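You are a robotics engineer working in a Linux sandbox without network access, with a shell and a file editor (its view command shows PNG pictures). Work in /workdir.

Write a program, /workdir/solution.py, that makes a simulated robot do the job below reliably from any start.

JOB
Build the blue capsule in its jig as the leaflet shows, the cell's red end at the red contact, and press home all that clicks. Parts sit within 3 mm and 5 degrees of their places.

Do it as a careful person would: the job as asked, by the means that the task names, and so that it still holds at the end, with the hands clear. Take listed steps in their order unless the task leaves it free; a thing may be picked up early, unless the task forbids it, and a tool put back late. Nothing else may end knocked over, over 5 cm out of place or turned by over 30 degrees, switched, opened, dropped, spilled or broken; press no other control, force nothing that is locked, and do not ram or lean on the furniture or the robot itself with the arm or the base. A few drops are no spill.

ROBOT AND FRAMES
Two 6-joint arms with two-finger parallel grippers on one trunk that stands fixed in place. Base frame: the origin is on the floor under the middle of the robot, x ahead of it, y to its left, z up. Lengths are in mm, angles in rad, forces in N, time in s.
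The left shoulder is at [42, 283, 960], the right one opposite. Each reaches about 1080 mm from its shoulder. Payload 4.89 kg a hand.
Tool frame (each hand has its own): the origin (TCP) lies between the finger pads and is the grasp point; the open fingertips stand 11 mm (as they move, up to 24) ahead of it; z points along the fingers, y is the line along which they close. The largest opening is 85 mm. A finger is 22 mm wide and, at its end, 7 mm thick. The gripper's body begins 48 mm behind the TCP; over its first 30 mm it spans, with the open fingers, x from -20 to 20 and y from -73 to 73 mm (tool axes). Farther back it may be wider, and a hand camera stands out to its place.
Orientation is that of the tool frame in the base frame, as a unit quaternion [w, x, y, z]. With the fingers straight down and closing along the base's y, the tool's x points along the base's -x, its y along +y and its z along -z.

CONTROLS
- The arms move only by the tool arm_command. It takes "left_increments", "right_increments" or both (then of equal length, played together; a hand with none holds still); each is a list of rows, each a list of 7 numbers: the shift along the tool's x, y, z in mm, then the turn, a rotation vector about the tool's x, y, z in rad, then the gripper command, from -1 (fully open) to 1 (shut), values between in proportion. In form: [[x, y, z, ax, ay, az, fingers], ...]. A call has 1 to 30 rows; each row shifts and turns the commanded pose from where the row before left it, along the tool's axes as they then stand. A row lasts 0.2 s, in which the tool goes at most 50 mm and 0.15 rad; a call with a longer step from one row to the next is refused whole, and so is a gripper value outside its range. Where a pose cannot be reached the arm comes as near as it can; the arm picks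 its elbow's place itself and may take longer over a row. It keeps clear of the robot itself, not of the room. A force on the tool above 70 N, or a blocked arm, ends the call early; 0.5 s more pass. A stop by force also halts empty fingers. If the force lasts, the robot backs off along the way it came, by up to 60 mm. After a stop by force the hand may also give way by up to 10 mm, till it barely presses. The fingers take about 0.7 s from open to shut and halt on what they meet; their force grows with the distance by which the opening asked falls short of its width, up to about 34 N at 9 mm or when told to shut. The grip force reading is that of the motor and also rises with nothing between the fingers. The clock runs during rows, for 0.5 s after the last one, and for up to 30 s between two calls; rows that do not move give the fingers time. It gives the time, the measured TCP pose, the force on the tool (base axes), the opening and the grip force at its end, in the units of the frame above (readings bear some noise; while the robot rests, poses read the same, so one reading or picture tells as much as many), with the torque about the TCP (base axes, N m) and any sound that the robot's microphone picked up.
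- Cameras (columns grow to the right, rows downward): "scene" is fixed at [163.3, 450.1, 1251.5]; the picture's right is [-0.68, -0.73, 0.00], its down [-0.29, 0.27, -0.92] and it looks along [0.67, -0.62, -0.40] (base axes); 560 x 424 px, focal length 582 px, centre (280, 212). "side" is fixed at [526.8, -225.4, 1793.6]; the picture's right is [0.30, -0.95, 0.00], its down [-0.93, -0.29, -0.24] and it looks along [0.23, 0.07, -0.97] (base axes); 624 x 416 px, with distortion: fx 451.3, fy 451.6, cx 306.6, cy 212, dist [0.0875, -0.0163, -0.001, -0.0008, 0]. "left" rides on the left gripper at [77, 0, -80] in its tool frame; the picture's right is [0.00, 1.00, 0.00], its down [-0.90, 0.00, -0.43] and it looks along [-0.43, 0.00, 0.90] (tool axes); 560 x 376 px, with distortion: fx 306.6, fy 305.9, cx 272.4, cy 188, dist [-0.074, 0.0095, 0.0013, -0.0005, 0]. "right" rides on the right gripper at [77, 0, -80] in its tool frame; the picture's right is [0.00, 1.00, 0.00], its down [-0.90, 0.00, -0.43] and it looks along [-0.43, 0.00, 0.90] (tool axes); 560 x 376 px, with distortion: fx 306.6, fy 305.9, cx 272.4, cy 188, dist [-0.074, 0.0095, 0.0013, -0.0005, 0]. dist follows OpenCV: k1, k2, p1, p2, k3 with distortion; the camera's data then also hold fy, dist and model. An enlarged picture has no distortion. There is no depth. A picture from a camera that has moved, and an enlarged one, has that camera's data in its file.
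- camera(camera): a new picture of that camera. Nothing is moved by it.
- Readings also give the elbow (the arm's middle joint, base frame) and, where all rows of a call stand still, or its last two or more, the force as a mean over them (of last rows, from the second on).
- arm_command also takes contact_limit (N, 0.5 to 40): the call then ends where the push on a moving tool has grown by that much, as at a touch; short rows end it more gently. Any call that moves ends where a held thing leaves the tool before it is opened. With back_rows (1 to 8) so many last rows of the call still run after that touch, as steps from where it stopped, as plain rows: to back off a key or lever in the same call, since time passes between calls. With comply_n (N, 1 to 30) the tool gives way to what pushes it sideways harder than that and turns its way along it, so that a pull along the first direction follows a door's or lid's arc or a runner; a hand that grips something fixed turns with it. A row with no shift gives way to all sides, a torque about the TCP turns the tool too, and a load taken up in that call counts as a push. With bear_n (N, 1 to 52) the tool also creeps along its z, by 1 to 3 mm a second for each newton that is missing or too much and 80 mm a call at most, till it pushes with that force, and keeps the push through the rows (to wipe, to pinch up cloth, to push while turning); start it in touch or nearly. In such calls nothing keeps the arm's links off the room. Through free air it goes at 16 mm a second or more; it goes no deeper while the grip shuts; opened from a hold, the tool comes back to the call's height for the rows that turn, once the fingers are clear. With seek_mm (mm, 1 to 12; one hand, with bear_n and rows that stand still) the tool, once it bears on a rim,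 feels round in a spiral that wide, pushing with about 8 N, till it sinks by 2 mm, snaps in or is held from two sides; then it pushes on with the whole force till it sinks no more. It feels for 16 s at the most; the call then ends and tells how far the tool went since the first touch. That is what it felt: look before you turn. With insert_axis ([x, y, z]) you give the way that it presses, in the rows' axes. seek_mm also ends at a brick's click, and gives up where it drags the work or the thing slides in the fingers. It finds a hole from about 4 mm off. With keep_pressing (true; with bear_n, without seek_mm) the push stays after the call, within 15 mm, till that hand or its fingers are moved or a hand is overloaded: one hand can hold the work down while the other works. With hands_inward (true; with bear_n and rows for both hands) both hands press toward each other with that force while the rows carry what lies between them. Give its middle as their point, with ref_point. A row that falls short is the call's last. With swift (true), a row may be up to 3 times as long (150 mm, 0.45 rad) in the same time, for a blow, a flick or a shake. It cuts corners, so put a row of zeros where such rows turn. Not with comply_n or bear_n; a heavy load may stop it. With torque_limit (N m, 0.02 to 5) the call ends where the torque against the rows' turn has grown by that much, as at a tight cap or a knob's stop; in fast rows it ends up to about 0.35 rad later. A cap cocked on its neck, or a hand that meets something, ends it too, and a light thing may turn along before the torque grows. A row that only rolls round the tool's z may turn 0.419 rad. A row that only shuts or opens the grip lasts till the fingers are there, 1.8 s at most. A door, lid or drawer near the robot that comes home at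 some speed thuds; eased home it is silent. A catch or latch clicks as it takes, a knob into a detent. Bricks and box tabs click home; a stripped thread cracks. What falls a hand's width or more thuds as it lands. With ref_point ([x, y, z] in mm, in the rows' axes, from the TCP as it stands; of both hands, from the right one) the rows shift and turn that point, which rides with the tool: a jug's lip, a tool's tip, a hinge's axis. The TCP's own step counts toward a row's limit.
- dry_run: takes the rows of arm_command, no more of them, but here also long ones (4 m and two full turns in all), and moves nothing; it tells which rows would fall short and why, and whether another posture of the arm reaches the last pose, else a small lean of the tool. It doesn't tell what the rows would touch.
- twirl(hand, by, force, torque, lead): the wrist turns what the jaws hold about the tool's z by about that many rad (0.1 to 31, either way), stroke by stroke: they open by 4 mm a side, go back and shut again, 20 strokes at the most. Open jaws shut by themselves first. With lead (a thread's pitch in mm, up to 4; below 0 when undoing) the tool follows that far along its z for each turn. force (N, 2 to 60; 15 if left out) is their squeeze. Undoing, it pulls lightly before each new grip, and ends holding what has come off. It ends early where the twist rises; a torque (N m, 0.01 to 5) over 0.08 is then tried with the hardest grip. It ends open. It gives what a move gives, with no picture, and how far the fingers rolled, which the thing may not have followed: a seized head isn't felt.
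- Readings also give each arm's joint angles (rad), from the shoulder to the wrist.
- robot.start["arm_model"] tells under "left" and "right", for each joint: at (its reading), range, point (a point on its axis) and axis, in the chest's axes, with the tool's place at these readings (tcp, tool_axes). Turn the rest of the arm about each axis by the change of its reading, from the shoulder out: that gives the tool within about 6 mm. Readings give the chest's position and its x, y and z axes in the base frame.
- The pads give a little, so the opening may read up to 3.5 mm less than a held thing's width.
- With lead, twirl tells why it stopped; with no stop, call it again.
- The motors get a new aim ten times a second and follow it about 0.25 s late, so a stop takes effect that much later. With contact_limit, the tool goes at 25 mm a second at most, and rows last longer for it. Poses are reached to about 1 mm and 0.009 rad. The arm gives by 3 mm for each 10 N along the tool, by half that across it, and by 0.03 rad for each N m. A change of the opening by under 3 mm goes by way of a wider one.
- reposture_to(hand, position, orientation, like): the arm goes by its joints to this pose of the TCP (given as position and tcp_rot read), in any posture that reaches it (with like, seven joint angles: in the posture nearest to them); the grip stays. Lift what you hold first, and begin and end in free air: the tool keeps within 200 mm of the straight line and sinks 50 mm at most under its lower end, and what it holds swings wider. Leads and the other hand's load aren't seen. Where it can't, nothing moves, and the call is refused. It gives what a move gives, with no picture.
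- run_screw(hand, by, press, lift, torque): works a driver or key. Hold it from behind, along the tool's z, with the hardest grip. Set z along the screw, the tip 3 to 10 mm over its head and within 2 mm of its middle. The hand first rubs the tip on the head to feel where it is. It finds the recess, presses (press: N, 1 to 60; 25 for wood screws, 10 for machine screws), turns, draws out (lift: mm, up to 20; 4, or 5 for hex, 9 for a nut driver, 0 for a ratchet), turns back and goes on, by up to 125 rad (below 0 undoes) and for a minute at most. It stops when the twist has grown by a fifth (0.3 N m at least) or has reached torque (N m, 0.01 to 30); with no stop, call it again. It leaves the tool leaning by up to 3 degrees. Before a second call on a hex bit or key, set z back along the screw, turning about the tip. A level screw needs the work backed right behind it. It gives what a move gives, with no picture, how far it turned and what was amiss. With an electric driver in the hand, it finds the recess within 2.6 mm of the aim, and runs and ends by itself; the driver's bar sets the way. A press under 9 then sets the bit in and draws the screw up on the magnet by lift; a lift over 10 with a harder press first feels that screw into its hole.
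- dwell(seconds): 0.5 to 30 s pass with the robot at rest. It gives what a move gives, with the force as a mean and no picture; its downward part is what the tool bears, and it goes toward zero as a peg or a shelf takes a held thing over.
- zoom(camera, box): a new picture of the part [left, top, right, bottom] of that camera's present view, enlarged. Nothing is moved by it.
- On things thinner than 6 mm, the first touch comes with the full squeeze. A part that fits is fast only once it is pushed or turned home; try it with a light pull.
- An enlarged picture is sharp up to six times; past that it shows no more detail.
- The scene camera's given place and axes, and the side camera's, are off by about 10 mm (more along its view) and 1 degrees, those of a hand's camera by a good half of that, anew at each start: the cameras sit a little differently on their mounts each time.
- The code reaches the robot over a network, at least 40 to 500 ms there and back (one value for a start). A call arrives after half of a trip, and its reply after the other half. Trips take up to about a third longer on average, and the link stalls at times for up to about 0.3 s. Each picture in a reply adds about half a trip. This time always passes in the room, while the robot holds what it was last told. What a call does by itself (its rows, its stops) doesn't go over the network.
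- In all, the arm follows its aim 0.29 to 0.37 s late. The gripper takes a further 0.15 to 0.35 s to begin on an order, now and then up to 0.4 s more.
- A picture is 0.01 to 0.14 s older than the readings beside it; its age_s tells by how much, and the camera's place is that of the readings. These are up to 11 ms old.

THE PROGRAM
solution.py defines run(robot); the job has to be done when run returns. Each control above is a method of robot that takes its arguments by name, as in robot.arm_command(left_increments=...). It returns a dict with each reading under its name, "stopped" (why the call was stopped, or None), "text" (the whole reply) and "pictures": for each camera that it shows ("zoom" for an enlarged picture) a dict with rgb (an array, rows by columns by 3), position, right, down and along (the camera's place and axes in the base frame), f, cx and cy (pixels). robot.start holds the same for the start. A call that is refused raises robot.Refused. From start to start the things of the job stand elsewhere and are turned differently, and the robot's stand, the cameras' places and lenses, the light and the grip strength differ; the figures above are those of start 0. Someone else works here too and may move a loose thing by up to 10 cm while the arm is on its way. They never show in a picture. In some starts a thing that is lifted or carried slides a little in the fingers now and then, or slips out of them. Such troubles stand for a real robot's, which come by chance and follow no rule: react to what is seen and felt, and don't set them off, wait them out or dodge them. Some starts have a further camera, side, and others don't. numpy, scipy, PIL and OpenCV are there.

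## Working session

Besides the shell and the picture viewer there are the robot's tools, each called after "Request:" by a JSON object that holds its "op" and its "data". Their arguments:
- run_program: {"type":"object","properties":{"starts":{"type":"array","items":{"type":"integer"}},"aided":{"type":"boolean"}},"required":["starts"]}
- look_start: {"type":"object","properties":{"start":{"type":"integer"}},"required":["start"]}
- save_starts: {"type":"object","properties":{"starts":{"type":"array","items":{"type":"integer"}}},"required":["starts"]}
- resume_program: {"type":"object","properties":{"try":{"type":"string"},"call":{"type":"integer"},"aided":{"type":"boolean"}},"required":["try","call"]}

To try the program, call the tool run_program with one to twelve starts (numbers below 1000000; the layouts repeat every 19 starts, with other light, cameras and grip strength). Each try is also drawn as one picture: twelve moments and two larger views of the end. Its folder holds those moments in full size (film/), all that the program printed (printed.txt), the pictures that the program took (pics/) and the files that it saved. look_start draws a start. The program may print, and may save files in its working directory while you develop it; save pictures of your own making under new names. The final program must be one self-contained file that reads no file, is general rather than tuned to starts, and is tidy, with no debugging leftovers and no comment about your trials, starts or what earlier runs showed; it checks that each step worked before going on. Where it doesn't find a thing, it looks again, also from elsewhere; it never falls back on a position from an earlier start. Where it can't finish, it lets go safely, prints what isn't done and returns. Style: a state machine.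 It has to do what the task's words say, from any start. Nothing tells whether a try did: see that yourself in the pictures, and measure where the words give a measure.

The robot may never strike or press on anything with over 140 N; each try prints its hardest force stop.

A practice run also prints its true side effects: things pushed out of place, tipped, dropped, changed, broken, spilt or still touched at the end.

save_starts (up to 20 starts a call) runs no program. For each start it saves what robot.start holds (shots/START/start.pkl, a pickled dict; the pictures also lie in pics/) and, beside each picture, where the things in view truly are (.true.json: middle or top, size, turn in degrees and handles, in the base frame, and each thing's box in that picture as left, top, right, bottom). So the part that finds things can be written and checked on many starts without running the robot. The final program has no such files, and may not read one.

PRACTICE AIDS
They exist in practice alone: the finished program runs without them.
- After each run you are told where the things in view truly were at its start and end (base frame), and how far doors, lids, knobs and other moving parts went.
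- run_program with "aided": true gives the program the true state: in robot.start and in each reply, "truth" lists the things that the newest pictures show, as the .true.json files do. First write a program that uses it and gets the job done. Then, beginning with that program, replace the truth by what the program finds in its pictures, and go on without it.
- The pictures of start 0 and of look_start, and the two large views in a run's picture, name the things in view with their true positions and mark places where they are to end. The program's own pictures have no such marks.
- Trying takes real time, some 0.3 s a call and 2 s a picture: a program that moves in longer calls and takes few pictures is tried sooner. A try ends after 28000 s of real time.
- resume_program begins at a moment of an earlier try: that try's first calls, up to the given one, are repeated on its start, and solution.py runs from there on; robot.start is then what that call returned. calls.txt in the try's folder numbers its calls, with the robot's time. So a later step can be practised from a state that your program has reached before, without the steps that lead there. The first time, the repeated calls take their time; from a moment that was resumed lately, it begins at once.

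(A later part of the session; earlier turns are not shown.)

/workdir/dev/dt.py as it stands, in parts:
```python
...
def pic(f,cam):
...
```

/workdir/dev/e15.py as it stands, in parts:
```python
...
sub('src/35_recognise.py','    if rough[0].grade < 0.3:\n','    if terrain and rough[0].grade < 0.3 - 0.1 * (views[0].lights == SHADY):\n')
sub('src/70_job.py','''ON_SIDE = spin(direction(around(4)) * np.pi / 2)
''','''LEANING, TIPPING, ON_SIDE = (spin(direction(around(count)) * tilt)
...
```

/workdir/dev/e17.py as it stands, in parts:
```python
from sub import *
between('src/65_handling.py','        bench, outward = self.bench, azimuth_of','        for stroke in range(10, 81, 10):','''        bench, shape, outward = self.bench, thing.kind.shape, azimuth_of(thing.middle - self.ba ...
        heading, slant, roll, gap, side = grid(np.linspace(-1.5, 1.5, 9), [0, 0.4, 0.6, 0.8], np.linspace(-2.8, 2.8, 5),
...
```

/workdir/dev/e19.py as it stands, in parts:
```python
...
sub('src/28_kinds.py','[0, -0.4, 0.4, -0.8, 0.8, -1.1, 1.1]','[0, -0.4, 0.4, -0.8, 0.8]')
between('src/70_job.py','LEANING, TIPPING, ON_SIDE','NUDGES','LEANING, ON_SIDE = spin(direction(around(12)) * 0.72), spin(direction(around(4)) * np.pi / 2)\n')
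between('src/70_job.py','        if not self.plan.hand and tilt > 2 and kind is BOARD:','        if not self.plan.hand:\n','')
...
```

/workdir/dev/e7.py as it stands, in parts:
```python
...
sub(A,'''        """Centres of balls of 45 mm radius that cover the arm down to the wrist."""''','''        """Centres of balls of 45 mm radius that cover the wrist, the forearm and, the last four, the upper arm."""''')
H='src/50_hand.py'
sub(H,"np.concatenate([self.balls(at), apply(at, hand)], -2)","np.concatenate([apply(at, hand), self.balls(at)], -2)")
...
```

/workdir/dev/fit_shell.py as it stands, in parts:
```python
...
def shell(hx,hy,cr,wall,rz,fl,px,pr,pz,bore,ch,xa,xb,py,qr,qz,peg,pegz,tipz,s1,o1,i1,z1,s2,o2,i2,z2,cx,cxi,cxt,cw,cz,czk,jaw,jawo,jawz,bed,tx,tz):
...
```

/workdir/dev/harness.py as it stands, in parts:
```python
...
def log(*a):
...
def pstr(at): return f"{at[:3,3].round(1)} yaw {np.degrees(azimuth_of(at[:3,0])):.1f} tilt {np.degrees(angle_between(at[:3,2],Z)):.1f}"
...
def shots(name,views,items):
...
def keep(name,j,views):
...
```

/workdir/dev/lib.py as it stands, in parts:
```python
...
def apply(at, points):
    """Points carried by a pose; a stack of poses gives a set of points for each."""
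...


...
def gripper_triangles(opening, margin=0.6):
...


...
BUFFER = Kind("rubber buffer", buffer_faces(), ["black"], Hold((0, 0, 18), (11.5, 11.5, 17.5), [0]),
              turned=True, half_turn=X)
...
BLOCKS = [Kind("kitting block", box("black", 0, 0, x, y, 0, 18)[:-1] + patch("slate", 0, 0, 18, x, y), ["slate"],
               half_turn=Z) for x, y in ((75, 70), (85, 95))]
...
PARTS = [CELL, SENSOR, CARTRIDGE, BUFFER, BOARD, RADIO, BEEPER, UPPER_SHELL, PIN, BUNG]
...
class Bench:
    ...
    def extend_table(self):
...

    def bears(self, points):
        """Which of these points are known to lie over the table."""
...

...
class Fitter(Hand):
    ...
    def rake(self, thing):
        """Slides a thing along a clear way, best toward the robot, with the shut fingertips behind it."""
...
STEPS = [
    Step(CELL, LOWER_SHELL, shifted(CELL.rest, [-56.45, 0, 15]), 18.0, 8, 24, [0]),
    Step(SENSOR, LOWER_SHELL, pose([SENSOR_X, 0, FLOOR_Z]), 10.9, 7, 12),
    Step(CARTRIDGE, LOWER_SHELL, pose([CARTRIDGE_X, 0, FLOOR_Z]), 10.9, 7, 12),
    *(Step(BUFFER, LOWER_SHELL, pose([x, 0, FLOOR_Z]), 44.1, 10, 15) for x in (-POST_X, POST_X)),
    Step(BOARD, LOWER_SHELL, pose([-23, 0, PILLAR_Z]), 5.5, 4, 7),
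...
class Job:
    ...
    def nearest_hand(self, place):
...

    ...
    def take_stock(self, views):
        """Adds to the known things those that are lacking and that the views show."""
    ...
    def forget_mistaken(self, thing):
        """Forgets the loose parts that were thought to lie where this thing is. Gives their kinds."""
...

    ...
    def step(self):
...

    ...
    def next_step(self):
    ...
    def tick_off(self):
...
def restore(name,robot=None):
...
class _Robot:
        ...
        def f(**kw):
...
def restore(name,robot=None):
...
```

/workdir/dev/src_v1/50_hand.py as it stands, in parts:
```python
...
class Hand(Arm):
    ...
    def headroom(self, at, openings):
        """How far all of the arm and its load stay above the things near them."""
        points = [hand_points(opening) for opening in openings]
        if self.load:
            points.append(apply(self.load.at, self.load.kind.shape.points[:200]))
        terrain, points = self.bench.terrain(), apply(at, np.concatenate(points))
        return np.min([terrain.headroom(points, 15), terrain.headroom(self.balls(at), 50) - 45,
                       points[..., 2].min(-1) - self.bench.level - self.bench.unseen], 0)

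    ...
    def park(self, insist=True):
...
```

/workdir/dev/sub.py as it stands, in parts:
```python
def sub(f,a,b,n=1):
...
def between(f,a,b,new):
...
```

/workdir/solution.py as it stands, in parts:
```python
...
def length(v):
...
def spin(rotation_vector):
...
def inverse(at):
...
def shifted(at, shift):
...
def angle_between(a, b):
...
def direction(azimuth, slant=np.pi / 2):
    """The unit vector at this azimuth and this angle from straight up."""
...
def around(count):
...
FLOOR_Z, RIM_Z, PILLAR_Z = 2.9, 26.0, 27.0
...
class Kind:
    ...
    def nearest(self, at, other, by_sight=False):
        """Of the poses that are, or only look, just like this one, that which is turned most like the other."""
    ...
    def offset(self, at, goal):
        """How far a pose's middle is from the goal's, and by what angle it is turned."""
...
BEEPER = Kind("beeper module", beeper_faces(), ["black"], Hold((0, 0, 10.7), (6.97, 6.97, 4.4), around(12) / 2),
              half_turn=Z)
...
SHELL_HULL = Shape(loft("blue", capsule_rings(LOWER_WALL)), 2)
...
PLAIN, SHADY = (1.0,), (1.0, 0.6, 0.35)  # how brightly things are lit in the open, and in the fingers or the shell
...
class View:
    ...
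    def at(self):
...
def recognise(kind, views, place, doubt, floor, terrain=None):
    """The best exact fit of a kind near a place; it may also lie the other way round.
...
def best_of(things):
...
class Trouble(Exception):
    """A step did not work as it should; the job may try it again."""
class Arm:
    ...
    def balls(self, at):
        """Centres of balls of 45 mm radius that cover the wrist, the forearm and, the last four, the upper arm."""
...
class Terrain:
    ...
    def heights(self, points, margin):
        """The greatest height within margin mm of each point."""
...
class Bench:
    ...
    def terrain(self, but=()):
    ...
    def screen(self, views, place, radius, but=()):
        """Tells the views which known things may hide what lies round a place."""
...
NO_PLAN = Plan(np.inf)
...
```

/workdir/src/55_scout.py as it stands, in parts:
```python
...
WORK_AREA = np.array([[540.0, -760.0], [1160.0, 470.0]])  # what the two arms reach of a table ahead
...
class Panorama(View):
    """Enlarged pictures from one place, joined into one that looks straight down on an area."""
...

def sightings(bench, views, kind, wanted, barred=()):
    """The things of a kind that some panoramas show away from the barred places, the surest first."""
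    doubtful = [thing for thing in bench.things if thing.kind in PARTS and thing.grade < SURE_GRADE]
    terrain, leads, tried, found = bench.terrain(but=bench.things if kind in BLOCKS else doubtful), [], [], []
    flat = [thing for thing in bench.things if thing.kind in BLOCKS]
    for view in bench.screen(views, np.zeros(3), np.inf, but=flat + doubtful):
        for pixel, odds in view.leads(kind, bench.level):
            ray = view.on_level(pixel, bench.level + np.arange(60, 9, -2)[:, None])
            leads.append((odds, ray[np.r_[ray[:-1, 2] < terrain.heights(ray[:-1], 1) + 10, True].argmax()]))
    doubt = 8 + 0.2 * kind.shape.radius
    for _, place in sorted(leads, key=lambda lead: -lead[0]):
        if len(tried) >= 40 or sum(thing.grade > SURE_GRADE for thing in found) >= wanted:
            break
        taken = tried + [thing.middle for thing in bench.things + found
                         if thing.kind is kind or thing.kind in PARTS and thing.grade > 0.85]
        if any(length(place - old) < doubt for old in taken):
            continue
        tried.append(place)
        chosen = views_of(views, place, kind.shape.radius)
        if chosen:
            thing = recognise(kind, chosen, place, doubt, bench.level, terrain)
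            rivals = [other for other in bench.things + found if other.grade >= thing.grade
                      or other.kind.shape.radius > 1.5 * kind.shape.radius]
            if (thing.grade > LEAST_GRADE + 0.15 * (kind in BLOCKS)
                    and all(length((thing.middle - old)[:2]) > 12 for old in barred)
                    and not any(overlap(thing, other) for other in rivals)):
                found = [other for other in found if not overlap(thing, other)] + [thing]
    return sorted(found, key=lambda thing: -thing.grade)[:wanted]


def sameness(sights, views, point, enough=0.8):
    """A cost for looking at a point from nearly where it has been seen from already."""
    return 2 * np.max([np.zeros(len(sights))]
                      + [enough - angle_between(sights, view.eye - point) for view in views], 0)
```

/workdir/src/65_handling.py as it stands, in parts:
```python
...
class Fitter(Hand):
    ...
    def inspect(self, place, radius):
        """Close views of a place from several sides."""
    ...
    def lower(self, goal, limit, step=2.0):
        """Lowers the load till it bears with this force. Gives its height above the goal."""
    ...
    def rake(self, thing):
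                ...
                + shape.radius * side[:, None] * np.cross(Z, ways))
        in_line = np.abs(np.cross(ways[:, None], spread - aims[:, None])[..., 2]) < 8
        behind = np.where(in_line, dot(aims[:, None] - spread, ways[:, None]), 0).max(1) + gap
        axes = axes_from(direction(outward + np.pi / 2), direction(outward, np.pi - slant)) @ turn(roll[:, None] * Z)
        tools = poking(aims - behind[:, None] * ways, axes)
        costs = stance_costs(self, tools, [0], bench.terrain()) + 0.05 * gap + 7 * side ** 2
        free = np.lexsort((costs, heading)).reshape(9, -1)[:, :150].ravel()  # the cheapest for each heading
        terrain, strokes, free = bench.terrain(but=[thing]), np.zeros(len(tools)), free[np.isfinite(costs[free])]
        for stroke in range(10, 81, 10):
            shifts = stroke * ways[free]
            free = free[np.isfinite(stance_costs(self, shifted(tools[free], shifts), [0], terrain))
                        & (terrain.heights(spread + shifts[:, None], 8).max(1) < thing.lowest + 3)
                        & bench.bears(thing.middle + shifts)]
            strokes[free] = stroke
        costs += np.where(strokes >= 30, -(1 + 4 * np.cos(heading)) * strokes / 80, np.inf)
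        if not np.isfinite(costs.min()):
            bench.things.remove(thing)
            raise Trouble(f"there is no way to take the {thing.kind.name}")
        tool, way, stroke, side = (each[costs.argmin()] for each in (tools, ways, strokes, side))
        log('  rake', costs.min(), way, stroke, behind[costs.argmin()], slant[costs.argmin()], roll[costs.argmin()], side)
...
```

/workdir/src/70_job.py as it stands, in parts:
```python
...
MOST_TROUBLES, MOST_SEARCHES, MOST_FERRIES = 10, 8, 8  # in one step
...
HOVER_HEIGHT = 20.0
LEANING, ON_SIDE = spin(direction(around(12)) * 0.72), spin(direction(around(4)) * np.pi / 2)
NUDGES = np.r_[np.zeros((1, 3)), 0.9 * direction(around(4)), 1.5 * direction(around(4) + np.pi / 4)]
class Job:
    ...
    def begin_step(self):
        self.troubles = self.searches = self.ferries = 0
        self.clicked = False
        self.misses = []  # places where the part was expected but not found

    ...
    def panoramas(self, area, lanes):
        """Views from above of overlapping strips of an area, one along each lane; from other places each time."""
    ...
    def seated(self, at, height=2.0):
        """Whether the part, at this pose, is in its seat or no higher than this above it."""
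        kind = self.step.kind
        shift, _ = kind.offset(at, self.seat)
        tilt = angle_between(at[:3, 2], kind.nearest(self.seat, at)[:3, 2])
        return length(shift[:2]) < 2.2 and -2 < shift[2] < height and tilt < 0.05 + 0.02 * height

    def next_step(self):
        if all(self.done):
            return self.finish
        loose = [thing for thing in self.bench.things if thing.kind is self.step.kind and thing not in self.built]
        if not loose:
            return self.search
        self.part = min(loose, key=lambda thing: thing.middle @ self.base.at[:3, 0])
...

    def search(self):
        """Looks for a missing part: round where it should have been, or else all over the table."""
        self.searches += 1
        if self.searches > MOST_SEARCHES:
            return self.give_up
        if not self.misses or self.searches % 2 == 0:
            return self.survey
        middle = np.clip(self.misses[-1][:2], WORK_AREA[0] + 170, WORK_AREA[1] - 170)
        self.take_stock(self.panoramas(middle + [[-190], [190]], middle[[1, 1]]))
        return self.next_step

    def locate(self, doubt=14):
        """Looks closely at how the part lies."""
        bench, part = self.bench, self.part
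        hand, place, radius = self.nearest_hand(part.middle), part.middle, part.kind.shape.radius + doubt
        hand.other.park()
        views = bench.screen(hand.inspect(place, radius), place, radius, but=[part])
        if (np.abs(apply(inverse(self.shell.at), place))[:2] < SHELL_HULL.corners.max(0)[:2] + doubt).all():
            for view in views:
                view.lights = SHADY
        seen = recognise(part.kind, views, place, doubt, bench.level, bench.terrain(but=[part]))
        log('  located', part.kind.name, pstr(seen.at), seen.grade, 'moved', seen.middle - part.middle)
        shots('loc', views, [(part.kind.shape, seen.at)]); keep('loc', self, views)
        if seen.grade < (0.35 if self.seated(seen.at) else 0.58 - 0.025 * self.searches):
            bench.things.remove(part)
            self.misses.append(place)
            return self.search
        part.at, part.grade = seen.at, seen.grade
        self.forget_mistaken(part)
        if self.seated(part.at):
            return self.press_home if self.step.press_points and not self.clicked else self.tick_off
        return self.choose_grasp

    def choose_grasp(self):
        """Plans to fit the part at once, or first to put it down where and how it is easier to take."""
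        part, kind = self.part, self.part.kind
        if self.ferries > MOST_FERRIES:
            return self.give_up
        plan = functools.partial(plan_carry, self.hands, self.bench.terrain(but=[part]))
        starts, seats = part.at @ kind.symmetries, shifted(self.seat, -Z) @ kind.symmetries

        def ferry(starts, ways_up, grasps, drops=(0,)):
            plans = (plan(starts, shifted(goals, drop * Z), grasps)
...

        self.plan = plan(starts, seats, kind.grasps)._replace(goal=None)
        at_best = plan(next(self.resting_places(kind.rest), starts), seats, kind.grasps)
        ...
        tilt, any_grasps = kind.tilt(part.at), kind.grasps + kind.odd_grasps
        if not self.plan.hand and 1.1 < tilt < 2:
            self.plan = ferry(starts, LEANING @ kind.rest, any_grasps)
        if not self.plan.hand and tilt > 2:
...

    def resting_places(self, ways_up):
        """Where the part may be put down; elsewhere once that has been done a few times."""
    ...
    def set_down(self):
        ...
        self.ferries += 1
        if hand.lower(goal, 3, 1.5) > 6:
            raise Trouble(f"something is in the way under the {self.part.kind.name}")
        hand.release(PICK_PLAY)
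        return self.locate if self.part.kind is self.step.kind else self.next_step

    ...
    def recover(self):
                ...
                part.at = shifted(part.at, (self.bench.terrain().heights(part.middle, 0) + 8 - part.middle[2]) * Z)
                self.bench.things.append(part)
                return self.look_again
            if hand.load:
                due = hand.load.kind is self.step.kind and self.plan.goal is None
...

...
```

```bash
cd /workdir; export OMP_NUM_THREADS=1; cat > dev/t36.py <<'E'
from dt import *
lib.log=lambda *a: print('     ',*a)
j,st=restore('runs/034_start176/s0388.pkl'); j.bench.things.append(j.part); print(j.part.lowest, j.bench.level)
j2,st=restore('runs/032_start157/s0395.pkl'); print(j2.part.lowest, j2.bench.level)
E
timeout 200 python3 dev/t36.py
cat > dev/t37.py <<'E'
# replay of the last search of runs/033_start175 with the old loop
from dt import *
import signal; signal.alarm(400)
lib.log=lambda *a: print('     ',*a)
j,st=restore('runs/034_start175/s0222.pkl') if glob.glob('runs/034_start175/s0222.pkl') else restore(sorted(f for f in glob.glob('runs/034_start175/s022*.pkl'))[0])
print(st,len(j.built),j.part.kind.name,j.part.middle)
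j.bench.things.remove(j.part); j.misses=[j.part.middle]; j.searches=1
middle=np.clip(j.misses[-1][:2],WORK_AREA[0]+170,WORK_AREA[1]-170); area=middle+[[-190],[190]]
hand=j.nearest_hand(np.r_[middle,750]); vs=[]
for ns in ([243,244,245,246],[248,249,250,251]):
    ps=[pic(f'runs/033_start175/pics/{n}_zoom.png',hand.camera) for n in ns]; hand.at=ps[0].tool
    for p in ps: p.hands=p.screens=apply(hand.at,gripper_triangles(85))
    it=itertools.chain(ps,itertools.repeat(ps[-1])); hand.picture=lambda box: next(it)
    vs.append(Panorama(hand,area,j.bench.level))
import inspect
old={}; src=open('dev/src_v1/55_scout.py').read(); G=dict(vars(lib)); exec(src[src.index('def sightings'):src.index('def sameness')],G)
kinds=[BUFFER]
for n in range(8):
    if not kinds: print('ended'); break
    kind=kinds.pop(0); wanted=2-sum(t.kind is kind for t in j.bench.things)
    for t in G['sightings'](j.bench,vs,kind,wanted,j.misses)[:wanted]:
        j.bench.things.append(t); kinds+=j.forget_mistaken(t); print(n,t.kind.name,t.middle,t.grade)
print('new code:'); j.take_stock(vs)
E
timeout 420 python3 dev/t37.py 2>&1 | cut -c1-420
```

```text
738.8757721829073 740.0211602354399
739.1080062091595 739.7857138586023
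locate 4 rubber buffer [914.912 -52.156 759.343]
0 rubber buffer [ 901.479 -130.575  751.45 ] 0.8993123045086278
ended
new code:
        stock kitting block [838. 114. 749.] 0.98; kitting block [ 738. -389.  749.] 0.78; upper shell [ 881. -386.  752.] 0.99; logger board [ 627. -340.  747.] 0.71; radio module [ 883. -137.  750.] 0.63; push pin [ 714. -484.  751.] 0.76; push pin [877. 206. 758.] 0.65; rubber bung [ 623. -435.  753.] 0.81; beeper module [914. -52. 787.] 0.79; rubber buffer [ 901. -131.  751.] 0.90
```

```bash
cd /workdir; export OMP_NUM_THREADS=1; cat > dev/t38.py <<'E'
# closer replay of runs/033_start175 with the old loop
from dt import *
import signal; signal.alarm(550)
lib.log=lambda *a: None
D='runs/033_start175/pics/'
ns=sorted(int(f[-12:-9]) for f in glob.glob(D+'*_zoom.png')); groups=[]
for n in ns:
    if groups and groups[-1][-1]==n-1: groups[-1].append(n)
    else: groups.append([n])
pans=[g for g in groups if len(g)>2]; print(pans)
src=open('dev/src_v1/55_scout.py').read(); G=dict(vars(lib)); exec(src[src.index('def sightings'):src.index('def sameness')],G)
def pan(j,g,area):
    hand=j.nearest_hand(np.r_[area.mean(0),750]); ps=[pic(D+f'{n:03d}_zoom.png',hand.camera) for n in g]; hand.at=ps[0].tool
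    for p in ps: p.hands=p.screens=apply(hand.at,gripper_triangles(85))
    it=itertools.chain(ps,itertools.repeat(ps[-1])); hand.picture=lambda box: next(it)
    return Panorama(hand,area,j.bench.level)
def old_stock(j,views):
    kinds=BLOCKS[::-1]+sorted(PARTS,key=lambda k:-k.shape.radius)
    for n in range(22):
        if not kinds: print(' ended'); return
        kind=kinds.pop(0); wanted=max(sum(s.kind is kind for s in STEPS),1)-sum(t.kind is kind for t in j.bench.things)
        if wanted>0:
            for t in G['sightings'](j.bench,views,kind,wanted,j.misses if kind is j.step.kind and j.searches%3 else [])[:wanted]:
                j.bench.things.append(t); f=j.forget_mistaken(t); kinds+=f; print(' ',n,t.kind.name,t.middle.round(),round(t.grade,4),[k.name for k in f])
    print(' LOOPS')
j,st=restore('runs/034_start175/s0048.pkl'); j.bench.things=j.bench.things[:2]
vs=[pan(j,g,np.c_[WORK_AREA[:,0],np.clip([y-225,y+225],*WORK_AREA[:,1])]) for g,y in zip(pans,np.linspace(WORK_AREA[1,1]-100,WORK_AREA[0,1]+100,6))]
old_stock(j,vs); j.bench.extend_table()
for i in range(4): j.next_step(); j.tick_off()
j.next_step(); j.bench.things.remove(j.part); j.misses=[j.part.middle]; j.searches=1; print(j.part.kind.name,j.part.middle)
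base=list(j.bench.things); rng=np.random.default_rng(0)
for k in range(10):
    j.bench.things=list(base); area=j.misses[0][:2]+rng.normal(0,.7,2)+[[-190],[190]]
    old_stock(j,[pan(j,g,area) for g in pans[-2:]])
E
timeout 570 python3 dev/t38.py 2>&1 | cut -c1-420
```

```text
[[65, 66, 67, 68, 69, 70], [72, 73, 74, 75, 76, 77, 78], [82, 83, 84, 85, 86, 87, 88], [91, 92, 93, 94, 95, 96, 97, 98], [100, 101, 102, 103, 104, 105, 106, 107, 108], [111, 112, 113, 114, 115, 116], [243, 244, 245, 246], [248, 249, 250, 251]]
  0 kitting block [838. 114. 749.] 0.9701 []
  1 kitting block [ 738. -389.  749.] 0.7866 []
  2 upper shell [ 881. -386.  753.] 0.9802 []
  3 logger board [ 628. -340.  748.] 0.7079 []
  4 cell [633.   7. 750.] 0.7979 []
  5 rubber buffer [915.  -6. 760.] 0.8373 []
  5 rubber buffer [915. -52. 758.] 0.7747 []
  6 sensor [794.  -5. 759.] 0.5074 []
  7 drying cartridge [677. 123. 759.] 0.5144 []
  8 radio module [ 883. -137.  749.] 0.6011 []
  9 push pin [ 713. -484.  750.] 0.8114 []
  9 push pin [878. 205. 757.] 0.6378 []
  10 rubber bung [ 621. -435.  748.] 0.8133 []
  11 beeper module [915. -52. 781.] 0.7962 []
 ended
rubber buffer [915.123 -52.019 758.479]
  5 rubber buffer [ 901. -131.  751.] 0.9014 []
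 ended
  5 rubber buffer [ 901. -131.  752.] 0.896 []
 ended
  5 rubber buffer [ 901. -131.  751.] 0.9032 []
 ended
  5 rubber buffer [ 901. -131.  752.] 0.8949 []
 ended
  5 rubber buffer [ 901. -131.  751.] 0.8981 []
 ended
  5 rubber buffer [ 901. -131.  751.] 0.9042 []
 ended
  5 rubber buffer [ 901. -131.  751.] 0.9007 []
 ended
  5 rubber buffer [ 901. -131.  751.] 0.9047 []
 ended
  5 rubber buffer [ 901. -131.  752.] 0.8935 []
 ended
  5 rubber buffer [ 901. -131.  752.] 0.901 []
 ended
```

```bash
cd /workdir; cat src/30_vision.py; sed -n 30,120p src/10_geometry.py
```

```text
# ---------------------------------------------------------------------------- pictures

VIEW_SLIP = 0.0006  # rad by which a whole picture may be off, as the arm is not quite stiff
PLAIN, SHADY = (1.0,), (1.0, 0.6, 0.35)  # how brightly things are lit in the open, and in the fingers or the shell


class Camera:
    """A hand camera.

    Calibration finds its error, which is how it truly sits on its mount, and its offset,
    by which the readings of its arm differ from those of the other.
    """

    def __init__(self, picture):
        self.size = np.array(picture["rgb"].shape[1::-1], float)
        self.focal = picture["f"]
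        self.centre = np.array([picture["cx"], picture["cy"]])
        self.bulge = np.asarray(picture.get("dist", (0, 0)))[:2]
        self.error, self.offset = pose(), np.zeros(3)
        self.table_colour = np.median(picture["rgb"], (0, 1))

    @property
    def mount(self):
        return CAMERA_MOUNT @ self.error

    def box(self, tool, point, span):
        """The part of the picture that shows a point and span mm round it."""
        seen = apply(inverse(tool @ self.mount), point)
        ray = seen[:2] / seen[2]
        ray = ray * (1 + self.bulge[0] * (ray @ ray) + self.bulge[1] * (ray @ ray) ** 2)
        half = self.size / 2 * np.clip(span * self.focal / seen[2] / self.size[1], 1 / 6, 1)
        middle = np.clip(self.centre + self.focal * ray, half, self.size - half)
        return np.r_[np.maximum(middle - half, 0), np.minimum(middle + half, self.size)]


def tool_pose(picture):
    return pose(picture["position"], axes_from(picture["down"], picture["along"])) @ inverse(CAMERA_MOUNT)


def likeness(tones, paint):
    """From 0 to 1: how well these tones fit a paint, or an array of paints."""
    off, line = (tones - SHADES[paint]) / SPREADS[paint], ((GLARES - SHADES) / SPREADS)[paint]
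    along, span = dot(off, line), dot(line, line)
    share = np.clip(along / span, 0, 1)
    miss = (dot(off, off) - share * (2 * along - share * span)) / 10
    return 1 / (1 + miss * miss * miss)


class View:
    """One undistorted picture of a hand camera. Its screens are triangles that hide things."""

    def __init__(self, camera, picture, screens):
        self.camera, self.picture, self.tool = camera, picture, tool_pose(picture)
        self.hands = self.screens = screens
        self.focal = picture["f"]
        self.size = np.array(picture["rgb"].shape[1::-1])
        self.centre = np.array([picture["cx"], picture["cy"]]) - 0.5
        self.image = cv2.GaussianBlur(picture["rgb"].astype(np.uint16) * 256, (0, 0), 0.7)
        self.lights = PLAIN
        self.gauge_exposure()

    def gauge_exposure(self):
        """Where much of the table shows, its brightness tells how the picture was exposed."""
        self.exposure = 1.0
        tones = self.tones(self.image[::6, ::6].reshape(-1, 3) / np.float32(256))
        table = likeness(tones * np.float32([0.9, 1, 1]), PAINT["table"]) > 0.5
        if table.mean() > 0.15:
            self.exposure = float(np.exp(np.percentile(tones[table, 0], 60)))

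    @property
    def at(self):
        return shifted(self.tool @ self.camera.mount, self.camera.offset)

    @property
    def eye(self):
        return self.at[:3, 3]

    def pixels(self, points):
        seen = apply(inverse(self.at), points)
        return self.centre + self.focal * seen[..., :2] / np.maximum(seen[..., 2:], 1)

    def rays(self, pixels):
        flat = (np.asarray(pixels, float) - self.centre) / self.focal
        return unit(np.concatenate([flat, np.ones_like(flat[..., :1])], -1)) @ self.at[:3, :3].T

    def on_level(self, pixels, height):
        rays = self.rays(pixels)
        return self.eye + rays * (height - self.eye[2]) / np.minimum(rays[..., 2:], -1e-3)

    def inside(self, pixels):
        return ((pixels > 3) & (pixels < self.size - 4)).all(-1)

    def shows(self, points):
        """Which points lie in the picture with nothing known in front of them."""
        pixels = self.pixels(points)
        a, b, c = self.pixels(self.screens.reshape(-1, 3)).reshape(-1, 3, 2).transpose(1, 0, 2)
        near = ((np.minimum(np.minimum(a, b), c) < pixels.max(0, initial=0))
                & (np.maximum(np.maximum(a, b), c) > pixels.min(0, initial=np.inf))).all(1)
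        return self.inside(pixels) & ~hidden(points - self.eye, self.screens[near] - self.eye, 1.0)

    def colours(self, pixels):
        return cv2.remap(self.image, pixels.astype(np.float32), None, cv2.INTER_LINEAR,
                         borderMode=cv2.BORDER_REPLICATE) / np.float32(256)

    def tones(self, colours):
        logs = np.log((colours / np.float32(self.exposure * self.camera.table_colour) + 0.08) / 1.08)
        return logs @ np.array([[1 / 3, 1, 0], [1 / 3, -1, -1], [1 / 3, 0, 1]], np.float32)

    def fits(self, colours, *paints):
        """How well these colours fit each of the paints, in whichever light suits them best."""
        tones = self.tones(np.stack([colours / np.float32(light) for light in self.lights]))
        return [likeness(tones, paint).max(0) for paint in paints]


# ----------------------------------------------------------------------------- fitting

class Trace:
    """A shape's visible edges in one view, each matched with an edge of the picture."""

    def __init__(self, shape, view, at, most=320):
        self.shape, self.view = shape, view
        index, shown, weight = shape.edges_from(apply(inverse(at), view.eye), most)
        clear = view.shows(apply(at, shape.edge_points[index]))
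        self.share = clear.mean() if len(clear) else 0.0
        self.index, self.shown, self.weight = index[clear], shown[clear], weight[clear]
        self.points = shape.edge_points[self.index]
        self.paints = np.where(self.shown, shape.edge_paints[self.index], PAINT["any"])
        self.slip = np.zeros(2)

    def match(self, at, reach):
        """Seeks the best edge up to reach mm to either side of each sample."""
        view, points = self.view, apply(at, self.points)
        pixels = view.pixels(points)
        along = unit(view.pixels(points + 0.1 * self.shape.tangents[self.index] @ at[:3, :3].T) - pixels)
        self.across = along[:, ::-1] * [-1, 1]
        pixels += self.slip
        self.per_mm = view.focal / length(points.mean(0) - view.eye)
        self.reach = max(reach * self.per_mm, 2.0)
        steps = np.arange(-int(self.reach) - 4, int(self.reach) + 5)
        lines = pixels[:, None] + steps[:, None] * self.across[:, None]
        colours = sum(view.colours(lines + side * along[:, None]) for side in (-1.5, 0, 1.5)) / 3
        tones = view.tones(colours)
        light = (colours / 255) ** 2
        slope = length(light[:, 2:] - light[:, :-2])
        before, here, after = slope[:, 1:-3], slope[:, 2:-2], slope[:, 3:-1]
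        change = length((tones[:, 4:-2] - tones[:, 2:-4]) * np.float32([1, 1.5, 1.5])) ** 2
        score = change / (change + 0.05 ** 2) * (0.6 + 0.4 * change / (change + 0.25 ** 2))
        score *= (here >= before) & (here > after)
        beside = np.s_[:, :-6], np.s_[:, 6:]
        for side, fits in enumerate(view.fits(colours, *self.paints.T[..., None])):
            rim = (self.paints[:, side] != PAINT["any"]) & ~self.shown[:, 1 - side]
            score *= (0.1 + 0.9 * fits[beside[side]]) * (1 - 0.3 * fits[beside[1 - side]] * rim[:, None])
        best = np.argmax(score * np.exp(-(steps[3:-3] / self.reach) ** 2), 1)
        row = np.arange(len(best))
        before, here, after = before[row, best], here[row, best], after[row, best]
        self.offset = steps[3:-3][best] + np.clip(
            (after - before) / np.maximum(4 * here - 2 * before - 2 * after, 1e-6), -0.5, 0.5)
        self.found = pixels + self.offset[:, None] * self.across
        self.score = score[row, best]

    def equations(self, at, pivot):
        """Misses in pixels, their weights, and their slopes by the pose and by the camera."""
        view, camera = self.view, self.view.at
        points = apply(at, self.points)
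        seen = apply(inverse(camera), points)
        flat = view.focal * seen[:, :2] / seen[:, 2:]
        miss = dot(flat + view.centre - self.found, self.across)
        slope = np.c_[self.across * view.focal, -dot(flat, self.across)] / seen[:, 2:]
        outer = slope @ camera[:3, :3].T
        weight = self.weight * self.score / (1 + ((miss + self.across @ self.slip) / (0.35 * self.reach)) ** 2)
        return (miss, weight, np.c_[outer, np.cross(points - pivot, outer)],
                np.c_[-slope, -np.cross(seen, slope)])

    def support(self):
        """The share of the edges that the picture bears out."""
        near = np.abs(self.offset) < max(1.2, 0.35 * self.per_mm)
        return np.average(near * np.minimum(self.score / 0.2, 1), weights=self.weight)


def nudged(at, step, pivot):
    return pose(pivot + step[:3], turn(step[3:6])) @ pose(-pivot) @ at


def traces_of(shape, views, at, most=320):
    traces = [Trace(shape, view, at, most) for view in views]
    return [trace for trace in traces if len(trace.index) >= 8]


def refine(shape, views, at, reaches=(3, 2, 1.2, 0.7, 0.4), loose=(20, 20, 20, 1, 1, 1), cameras=(),
           least_share=0.0):
    """Fits a pose, and the errors of these cameras, to the pictures' edges.

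    loose tells how far the pose may be off. Gives the pose and the share of edges found,
    which counts less where the views together show less than least_share of the outline.
    """
    first, traces = at, []
    for number, reach in enumerate(reaches):
        if number % 2 == 0 and (number + 1 < len(reaches) or not traces):
            traces = traces_of(shape, views, at, 600 if cameras else 320)
        if not traces:
            return at, 0.0
        for trace in traces:
            trace.match(at, reach)
        for _ in range(3):
            pivot = apply(at, shape.middle)
            gone = [pivot - apply(first, shape.middle), rotvec(at[:3, :3] @ first[:3, :3].T)]
            spread = [loose]
            for camera in cameras:
                gone += [camera.error[:3, 3], rotvec(camera.error[:3, :3])]
                spread.append([5, 5, 10, 0.01, 0.01, 0.01])
            normal = np.diag(1 / np.concatenate(spread) ** 2)
            pull, slips = normal @ np.concatenate(gone), []
            for trace in traces:
                miss, weight, by_pose, by_camera = trace.equations(at, pivot)
                slopes = np.hstack([by_pose] + [by_camera * (camera is trace.view.camera) for camera in cameras])
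                terms = np.c_[slopes, miss, trace.across]
                sums = terms.T @ (terms * weight[:, None]) / trace.reach ** 2
                slips.append(np.linalg.solve(sums[-2:, -2:] + np.eye(2) / (VIEW_SLIP * trace.view.focal) ** 2,
                                             sums[-2:, :-2]))
                sums = sums[:-2, :-2] - sums[:-2, -2:] @ slips[-1]
                normal += sums[:-1, :-1]
                pull += sums[:-1, -1]
            step = -np.linalg.solve(normal, pull)
            for trace, slip in zip(traces, slips):
                trace.slip = -slip @ np.r_[step, 1]
            at = nudged(at, step, pivot)
            for camera, own in zip(cameras, step[6:].reshape(-1, 6)):
                camera.error = camera.error @ pose(own[:3], turn(own[3:6]))
    for trace in traces:
        trace.match(at, 0.5)
    shares = np.array([trace.share for trace in traces])
    return at, float(shares @ [trace.support() for trace in traces] / max(shares.sum(), least_share))


def anchor(view, shape, at):
    """Shifts a view so that a thing whose pose is known lies where it should. Gives its support."""
    trace = Trace(shape, view, at, 1500)
    if len(trace.index) < 25:
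        return 0.0
    for reach in (1.5, 1.0, 0.6, 0.4):
        trace.match(at, reach)
        for _ in range(3):
            miss, weight, _, _ = trace.equations(at, at[:3, 3])
            weighted = trace.across.T * weight
            trace.slip = -np.linalg.solve(weighted @ trace.across + 0.3 * np.eye(2), weighted @ miss)
    trace.match(at, 0.5)
    if trace.support() > 0.4:
        view.centre = view.centre + trace.slip
    return trace.support()


def colour_fit(kind, views, at):
    """The share of a thing's visible surface that has the right colour.

    In the open it is less where the telltale paint is lacking. In shade, paints take on the hues around them.
    """
    shape, (fits, counts) = kind.shape, np.zeros((2, len(PAINT)))
    for view in views:
        index = shape.surface_from(apply(inverse(at), view.eye), 200)
        index = index[view.shows(apply(at, shape.points[index]))]
        if len(index):
            colours, paints = view.colours(view.pixels(apply(at, shape.points[index]))[None])[0], shape.paints[index]
            fits += np.bincount(paints, view.fits(colours, paints)[0], len(PAINT))
            counts += np.bincount(paints, minlength=len(PAINT))
    share, telltale = fits.sum() / (counts.sum() + 1), PAINT[kind.paints[0]]
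    if any(view.lights == SHADY for view in views):
        return np.sqrt(share)
    return min(share, 0.3 + fits[telltale] / counts[telltale]) if counts[telltale] > 0.03 * counts.sum() else share / 2


# --------------------------------------------------------------------------- searching

class Patch:
    """What a view shows round one place, as coarse maps of edges and paints to score poses by."""

    SIZE = 128
    BLURS = (4.0, 2.2, 1.2)

    def __init__(self, view, place, half_span):
        self.at = pose(view.eye, axes_from(view.at[:3, 1], place - view.eye))
        self.focal = np.float32(length(place - view.eye) * self.SIZE / 2 / half_span)
        rows, columns = (np.indices((2 * self.SIZE,) * 2) + 0.5 - self.SIZE) / (2 * self.focal)
        rays = np.stack([columns, rows, np.ones_like(rows)], -1)
        points = apply(self.at, rays * length(place - view.eye))
        colours = cv2.resize(view.colours(view.pixels(points)), (self.SIZE,) * 2, interpolation=cv2.INTER_AREA)
        clear = view.shows(points[4::8, 4::8].reshape(-1, 3)).reshape(self.SIZE // 4, -1)
        clear = np.kron(clear, np.ones((4, 4), np.float32))
        self.paints = np.stack(view.fits(colours, *PAINT.values())) * clear + 0.5 * (1 - clear)
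        field = self.edge_field(view.tones(colours)) * clear[..., None]
        self.edges = [cv2.GaussianBlur(field, (0, 0), blur) * 2.5 * blur for blur in self.BLURS]

    @staticmethod
    def edge_field(tones):
        """Thin edges as vectors of twice their angle, so that both senses count alike."""
        smooth = cv2.GaussianBlur(tones * np.float32([1, 1.5, 1.5]), (0, 0), 0.7)
        across, down = (cv2.Scharr(smooth, cv2.CV_32F, *order) / 32 for order in ((1, 0), (0, 1)))
        field = np.stack([dot(across, across) - dot(down, down), 2 * dot(across, down)], -1)
        nearby = cv2.GaussianBlur(length(field), (0, 0), 2.0) * 5.5
        return field / (nearby + 0.025 ** 2)[..., None]

    def scores(self, shape, poses, level):
        """For each pose, how well its edges and how well its paints fit."""
        seen = (inverse(self.at) @ poses).astype(np.float32)
        sight = -np.einsum("nij,ni->nj", seen[:, :3, :3], apply(seen, shape.middle))
        points, tangents, weights, paints = (array[np.argmax(sight @ SIGHT_LINES.T, 1)]
                                             for array in shape.sketches)
        points = seen[:, :3, :3] @ points + seen[:, :3, 3:]
        pixels = np.clip(points[:, :2] / points[:, 2:] * self.focal + self.SIZE // 2, 0, self.SIZE - 1)
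        columns, rows = pixels.astype(np.int32).transpose(1, 0, 2)
        cells, count = rows * self.SIZE + columns, weights.shape[1]
        x, y = (seen[:, :2, :3] @ tangents).transpose(1, 0, 2)
        field = self.edges[level].reshape(-1, 2).take(cells[:, :count], 0)
        edges = (field[..., 0] * (y * y - x * x) - field[..., 1] * 2 * x * y) / (x * x + y * y + 1e-4)
        return (dot(np.clip(edges, 0, 1), weights),
                self.paints.take(paints * self.SIZE ** 2 + cells[:, count:]).mean(1))


def search(shape, patches, turns, place, doubt, floor, keep):
    """Likely poses of a shape within about doubt mm of a place, best first, with their scores.

    A pose for each of the turns climbs by random trials; the worse half drops out each round.
    """
    random = np.random.default_rng(0)
    turns = np.resize(turns, (max(len(turns), 96), 3, 3))
    middles, budget = np.tile(place, (len(turns), 1)), max(4 * len(turns), 1200)
    hull = thinned(shape.corners, 40) - shape.middle
    for level, share in ((0, 1), (0, 0.5), (0, 0.3), (1, 0.2), (1, 0.12), (1, 0.08), (2, 0.05), (2, 0.03)):
        steps = random.normal(size=(2, len(turns), max(budget // len(turns), 4), 3))
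        steps[:, :, 0] = 0
        tilt = min(0.6 * np.sqrt(share), 0.25) * min(1, 12 / shape.radius) * (share < 1)
        new_middles = (middles[:, None] + steps[0] * share * doubt * 0.6).reshape(-1, 3)
        new_turns = (turn(steps[1] * tilt) @ turns[:, None]).reshape(-1, 3, 3)
        poses = pose(new_middles - new_turns @ shape.middle, new_turns)
        edges, paints = np.mean([patch.scores(shape, poses, level) for patch in patches], 0)
        sunk = np.maximum(floor - 2 - new_middles[:, 2] - (new_turns[:, 2] @ hull.T).min(1), 0)
        scores = ((0.1 + edges) * paints / (1 + sunk / 10)).reshape(len(turns), -1)
        best = np.arange(len(turns)) * scores.shape[1] + scores.argmax(1)
        best = best[np.argsort(-scores.max(1))[:len(turns) if share == 1 else max(len(turns) // 2, keep)]]
        middles, turns = new_middles[best], new_turns[best]
    return poses[best], scores.ravel()[best]


def dot(a, b):
    return np.einsum("...i,...i->...", a, b)


def wrap(angle):
    return (angle + np.pi) % (2 * np.pi) - np.pi


def turn(vector):
    return Rotation.from_rotvec(np.reshape(vector, (-1, 3))).as_matrix().reshape(np.shape(vector) + (3,))


def rotvec(matrix):
    return Rotation.from_matrix(matrix).as_rotvec()


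def pose(position=(0, 0, 0), axes=np.eye(3)):
    position, axes = np.asarray(position, float), np.asarray(axes, float)
    result = np.zeros(np.broadcast_shapes(position.shape[:-1], axes.shape[:-2]) + (4, 4))
    result[..., :3, :3], result[..., :3, 3], result[..., 3, 3] = axes, position, 1
    return result


def spin(rotation_vector):
    return pose(axes=turn(rotation_vector))


def inverse(at):
    return np.linalg.inv(at)


def apply(at, points):
    """Points carried by a pose; a stack of poses gives a set of points for each."""
    origin = at[..., None, :3, 3] if np.ndim(points) > 1 else at[..., :3, 3]
    return points @ np.swapaxes(at[..., :3, :3], -1, -2) + origin


def shifted(at, shift):
    return pose(at[..., :3, 3] + shift, at[..., :3, :3])


def angle_between(a, b):
    return np.arccos(np.clip(dot(unit(a), unit(b)), -1, 1))


def swing(a, b):
    """The shortest turn that takes direction a to direction b."""
    axis = np.cross(a, b)
    if length(axis) < 1e-6:
        axis = np.cross(a, X if abs(unit(a)[0]) < 0.9 else Y)
    return turn(unit(axis) * angle_between(a, b))


def direction(azimuth, slant=np.pi / 2):
    """The unit vector at this azimuth and this angle from straight up."""
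    azimuth, slant = np.broadcast_arrays(azimuth, slant)
    return np.stack([np.cos(azimuth) * np.sin(slant), np.sin(azimuth) * np.sin(slant),
                     np.cos(slant)], -1)


def azimuth_of(v):
    return np.arctan2(v[..., 1], v[..., 0])


def axes_from(y, z):
    """Axes with this z, and with y as near to the given one as can be."""
    y, z = np.broadcast_arrays(y, unit(z))
    x = unit(np.cross(y, z))
    return np.stack([x, np.cross(z, x), z], -1)


def grid(*values):
    """All combinations of the values, as one flat array for each."""
    return [column.ravel() for column in np.meshgrid(*values, indexing="ij")]


def around(count):
    return np.arange(count) * 2 * np.pi / count


def all_directions(count):
    """Directions spread evenly over the sphere, from straight up to straight down."""
    return direction(np.arange(count) * np.pi * (3 - np.sqrt(5)), np.arccos(np.linspace(1, -1, count)))
```

```bash
cd /workdir; export OMP_NUM_THREADS=1; cat > dev/t36.py <<'E'
from dt import *
lib.log=lambda *a: print('     ',*a)
j,st=restore('runs/034_start176/s0388.pkl'); j.bench.things.append(j.part)
sc=lib.stance_costs
def spy(h,t,*a,**k):
    c=sc(h,t,*a,**k); print(len(t),np.isfinite(c).sum()); return c
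lib.stance_costs=spy
print(j.bench.bears(j.part.middle+np.array([[0,0,0],[-10,0,0],[-30,0,0],[-100,100,0]])), j.bench.table.dtype, cv2.isContourConvex(j.bench.table))
print([(t.kind.name,t.middle.round()) for t in j.bench.things])
class Done(Exception): pass
def stop(*a,**k): raise Done
j.right.travel=stop
try: j.right.rake(j.part)
except (Done,Trouble) as t: print(repr(t))
E
timeout 200 python3 dev/t36.py
```

```text
[ True  True  True  True] float32 True
[('lower shell', array([ 907., -196.,  772.])), ('jig', array([ 907., -196.,  753.])), ('kitting block', array([909.,  75., 749.])), ('kitting block', array([ 827., -424.,  749.])), ('push pin', array([ 968., -378.,  752.])), ('push pin', array([ 780., -220.,  752.])), ('rubber bung', array([ 772., -276.,  748.])), ('cell', array([ 907., -172.,  763.])), ('sensor', array([ 907., -225.,  768.])), ('drying cartridge', array([ 907., -248.,  769.])), ('rubber buffer', array([ 907., -122.,  769.])), ('rubber buffer', array([ 907., -270.,  769.])), ('logger board', array([ 907., -173.,  782.])), ('beeper module', array([ 909., -199.,  785.])), ('radio module', array([ 907., -175.,  785.])), ('upper shell', array([1064., -417.,  752.]))]
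8100 1165
999 995
0 0
0 0
0 0
0 0
0 0
0 0
0 0
Trouble('there is no way to take the upper shell')
```

```bash
cd /workdir/dev && cat > e20.py <<'E'
from sub import *
sub('src/65_handling.py','''        for stroke in range(10, 81, 10):
''','''        spread = spread[terrain.heights(spread, 8) < thing.lowest + 4]
        for stroke in range(10, 81, 10):
''')
sub('src/65_handling.py','(terrain.heights(spread + shifts[:, None], 8).max(1) < thing.lowest + 3)','(terrain.heights(spread + shifts[:, None], 8) < thing.lowest + 4).all(1)')
sub('src/70_job.py','LEANING, ON_SIDE = spin(direction(around(12)) * 0.72), spin(direction(around(4)) * np.pi / 2)','ON_SIDE = spin(direction(around(4)) * np.pi / 2)')
between('src/70_job.py','        def ferry(starts','        self.plan = plan(starts, seats','''        def ferry(starts, ways_up, grasps, gaps=(0,)):
            """Where the fingers would meet the table first, the part is let go with one of these gaps under it."""
            for goals in self.resting_places(ways_up):
                plans = [plan(starts, shifted(goals, gap * Z), grasps) for gap in gaps]
                best = plans[np.argmin([each.cost + 0.4 * gap for each, gap in zip(plans, gaps)])]
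                if best.hand:
                    return best
            return NO_PLAN

''')
sub('src/70_job.py','''        if not self.plan.hand and 1.1 < tilt < 2:
            self.plan = ferry(starts, LEANING @ kind.rest, any_grasps)''','''        if not self.plan.hand and 1.1 < tilt < 2 and kind is BEEPER:
            self.plan = ferry(starts, kind.rest, kind.grasps, (2, 4, 6))''')
# locate / search
between('src/70_job.py','    def search(self):','    def choose_grasp','''    def search(self):
        """Looks for a missing part: round where it should have been, all over the table, and in the shell."""
        self.searches += 1
        if self.searches > MOST_SEARCHES:
            return self.give_up
        if not self.misses or self.searches % 2 == 0:
            return self.survey
        if self.searches % 4 == 3 and self.dropped:
            return self.search_shell
        middle = np.clip(self.misses[-1][:2], WORK_AREA[0] + 170, WORK_AREA[1] - 170)
        self.take_stock(self.panoramas(middle + [[-190], [190]], middle[[1, 1]]))
        return self.next_step

    def search_shell(self):
        places = apply(self.shell.at, np.array([[x, 0, RIM_Z] for x in (-60, 0, 60)]))
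        self.part = best_of(self.close_look(place, 35) for place in places)
        self.bench.things.append(self.part)
        return self.locate

    def over_shell(self, place, margin):
        return (np.abs(apply(inverse(self.shell.at), place)) < SHELL_HULL.corners.max(0) + margin)[:2].all()

    def close_look(self, place, doubt):
        """The best fit of the step's part within about doubt mm of a place."""
        bench, kind = self.bench, self.step.kind
        hand = self.hand = self.nearest_hand(place)
        hand.other.park()
        radius = kind.shape.radius + doubt
        views = bench.screen(hand.inspect(place, radius), place, radius, but=[self.part])
        for view in views:
            view.lights = SHADY if self.over_shell(place, doubt) else PLAIN
        seen = recognise(kind, views, place, doubt, bench.level, bench.terrain(but=[self.part]))
        log('  located', kind.name, pstr(seen.at), seen.grade, 'moved', seen.middle - place)
        shots('loc', views, [(kind.shape, seen.at)]); keep('loc', self, views)
        return seen

    def locate(self, doubt=14):
        """Sees how the part lies. The longer it has been sought, the poorer a likeness will do."""
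        part, step = self.part, self.step
        seen = self.close_look(part.middle, doubt)
        enough = 0.58 - self.searches * (0.06 if self.over_shell(seen.middle, 5) else 0.025)
        if seen.grade < 0.35 or seen.grade < enough and not self.seated(seen.at):
            self.bench.things.remove(part)
            self.misses.append(part.middle)
            return self.search
        part.at, part.grade = seen.at, seen.grade
        self.forget_mistaken(part)
        if step.press_points and not self.clicked and self.seated(part.at, 4.8):
            return self.press_home
        return self.tick_off if self.seated(part.at) else self.choose_grasp

''')
sub('src/70_job.py','        self.clicked = False\n        self.misses','        self.clicked = self.dropped = False\n        self.misses')
sub('src/70_job.py','''                self.bench.things.append(part)
                return self.look_again''','''                self.bench.things.append(part)
                self.dropped = True
                return self.look_again if part.kind is self.step.kind else self.next_step''')
between('src/70_job.py','        shift, _ = kind.offset(at, self.seat)','    def next_step','''        shift, twist = kind.offset(at, kind.nearest(self.seat, at, by_sight=True))
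        tilt = angle_between(at[:3, 2], kind.nearest(self.seat, at)[:3, 2])
        return length(shift[:2]) < 2.2 and -2 < shift[2] < height and tilt < 0.05 + 0.02 * height and twist < 0.3

''')
sub('src/70_job.py','''        if hand.lower(goal, 3, 1.5) > 6:
            raise Trouble(f"something is in the way under the {self.part.kind.name}")
''','''        hand.lower(goal, 3, 1.5)
''')
sub('src/50_hand.py','''        return np.min([terrain.headroom(points, 15), terrain.headroom(self.balls(at), 50) - 45,
                       points[..., 2].min(-1) - self.bench.level - self.bench.unseen], 0)''','''        unseen = self.bench.unseen - 15 * bool(self.load)  # parts are carried low, so that they can't fall far
        return np.min([terrain.headroom(points, 15), terrain.headroom(self.balls(at), 50) - 45,
                       points[..., 2].min(-1) - self.bench.level - unseen], 0)''')
E
python3 e20.py; cd ..; export OMP_NUM_THREADS=1; bash dev/build.sh dev/harness.py dev/full.py; cp dev/clean_v1.py solution.py; grep -n "RIM_Z =" src/*; timeout 500 python3 dev/t36.py | tail -3; timeout 500 python3 dev/t30.py beeper
```

```text
377 360
        rake -1.1223501115771661 [-0.929 -0.369 -0.   ] 80.0 46.36750384661395 0.8 0.0 0.29999999999999993
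Done()
beeper m t0 -(3.8,w14,l0)-> SEAT 10s
beeper m t42 -(5.4,w14,l42)-> SEAT 1s
beeper m t42 -(3.4,w14,l20)-> t0 -(3.9,w14,l0)-> SEAT 2s
beeper m t42 -(5.4,w14,l42)-> SEAT 1s
beeper m t47 -(5.6,w14,l47)-> SEAT 1s
beeper m t47 -(3.5,w14,l13)-> t0 -(3.9,w14,l0)-> SEAT 2s
beeper m t47 -(5.6,w14,l47)-> SEAT 1s
beeper m t49 -(5.8,w14,l49)-> SEAT 1s
beeper m t49 -(4.0,w14,l16)-> t0 -(3.9,w14,l0)-> SEAT 2s
beeper m t49 -(5.7,w14,l49)-> SEAT 1s
beeper m t55 -(4.4,w14,l32)-> t0 -(3.9,w14,l0)-> SEAT 2s
beeper m t55 -(4.5,w14,l32)-> t0 -(3.9,w14,l0)-> SEAT 2s
beeper m t55 -(4.4,w14,l32)-> t0 -(3.9,w14,l0)-> SEAT 2s
beeper m t90 -(7.7,w14,l45)-> t0+4 -(3.9,w14,l0)-> SEAT 2s
beeper m t90 -(0.9,w15,l0)-> t90 -(0.9,w15,l0)-> t90 -(0.9,w15,l0)-> t90 -(0.9,w15,l0)-> t90 -(0.9,w15,l0)-> t90 15s
beeper m t90 -(7.7,w14,l45)-> t0+4 -(3.9,w14,l0)-> SEAT 2s
beeper m t90 -(7.7,w14,l45)-> t0+4 -(3.9,w14,l0)-> SEAT 2s
beeper m t90 -(0.9,w15,l0)-> t90 -(0.9,w15,l0)-> t90 -(0.9,w15,l0)-> t90 -(0.9,w15,l0)-> t90 -(0.9,w15,l0)-> t90 15s
beeper m t90 -(7.7,w14,l45)-> t0+4 -(3.9,w14,l0)-> SEAT 2s
beeper m t90 -(7.8,w14,l45)-> t0+4 -(3.9,w14,l0)-> SEAT 2s
beeper m t90 -(0.9,w15,l0)-> t90 -(1.0,w15,l0)-> t90 -(1.0,w15,l0)-> t90 -(0.9,w15,l0)-> t90 -(0.9,w15,l0)-> t90 14s
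beeper m t90 -(7.7,w14,l45)-> t0+4 -(3.9,w14,l0)-> SEAT 2s
beeper m t180 -(6.4,w14,l56)-> t90+10 -(7.5,w14,l34)-> t0+6 -(3.8,w14,l0)-> SEAT 4s
beeper m t180 -(6.8,w14,l56)-> t90+10 -(0.9,w15,l0)-> t90 -(0.9,w15,l0)-> t90 -(0.9,w15,l0)-> t90 -(0.9,w15,l0)-> t90 14s
beeper m t180 -(6.7,w14,l56)-> t90+10 -(7.5,w14,l34)-> t0+6 -(3.9,w14,l0)-> SEAT 4s
```

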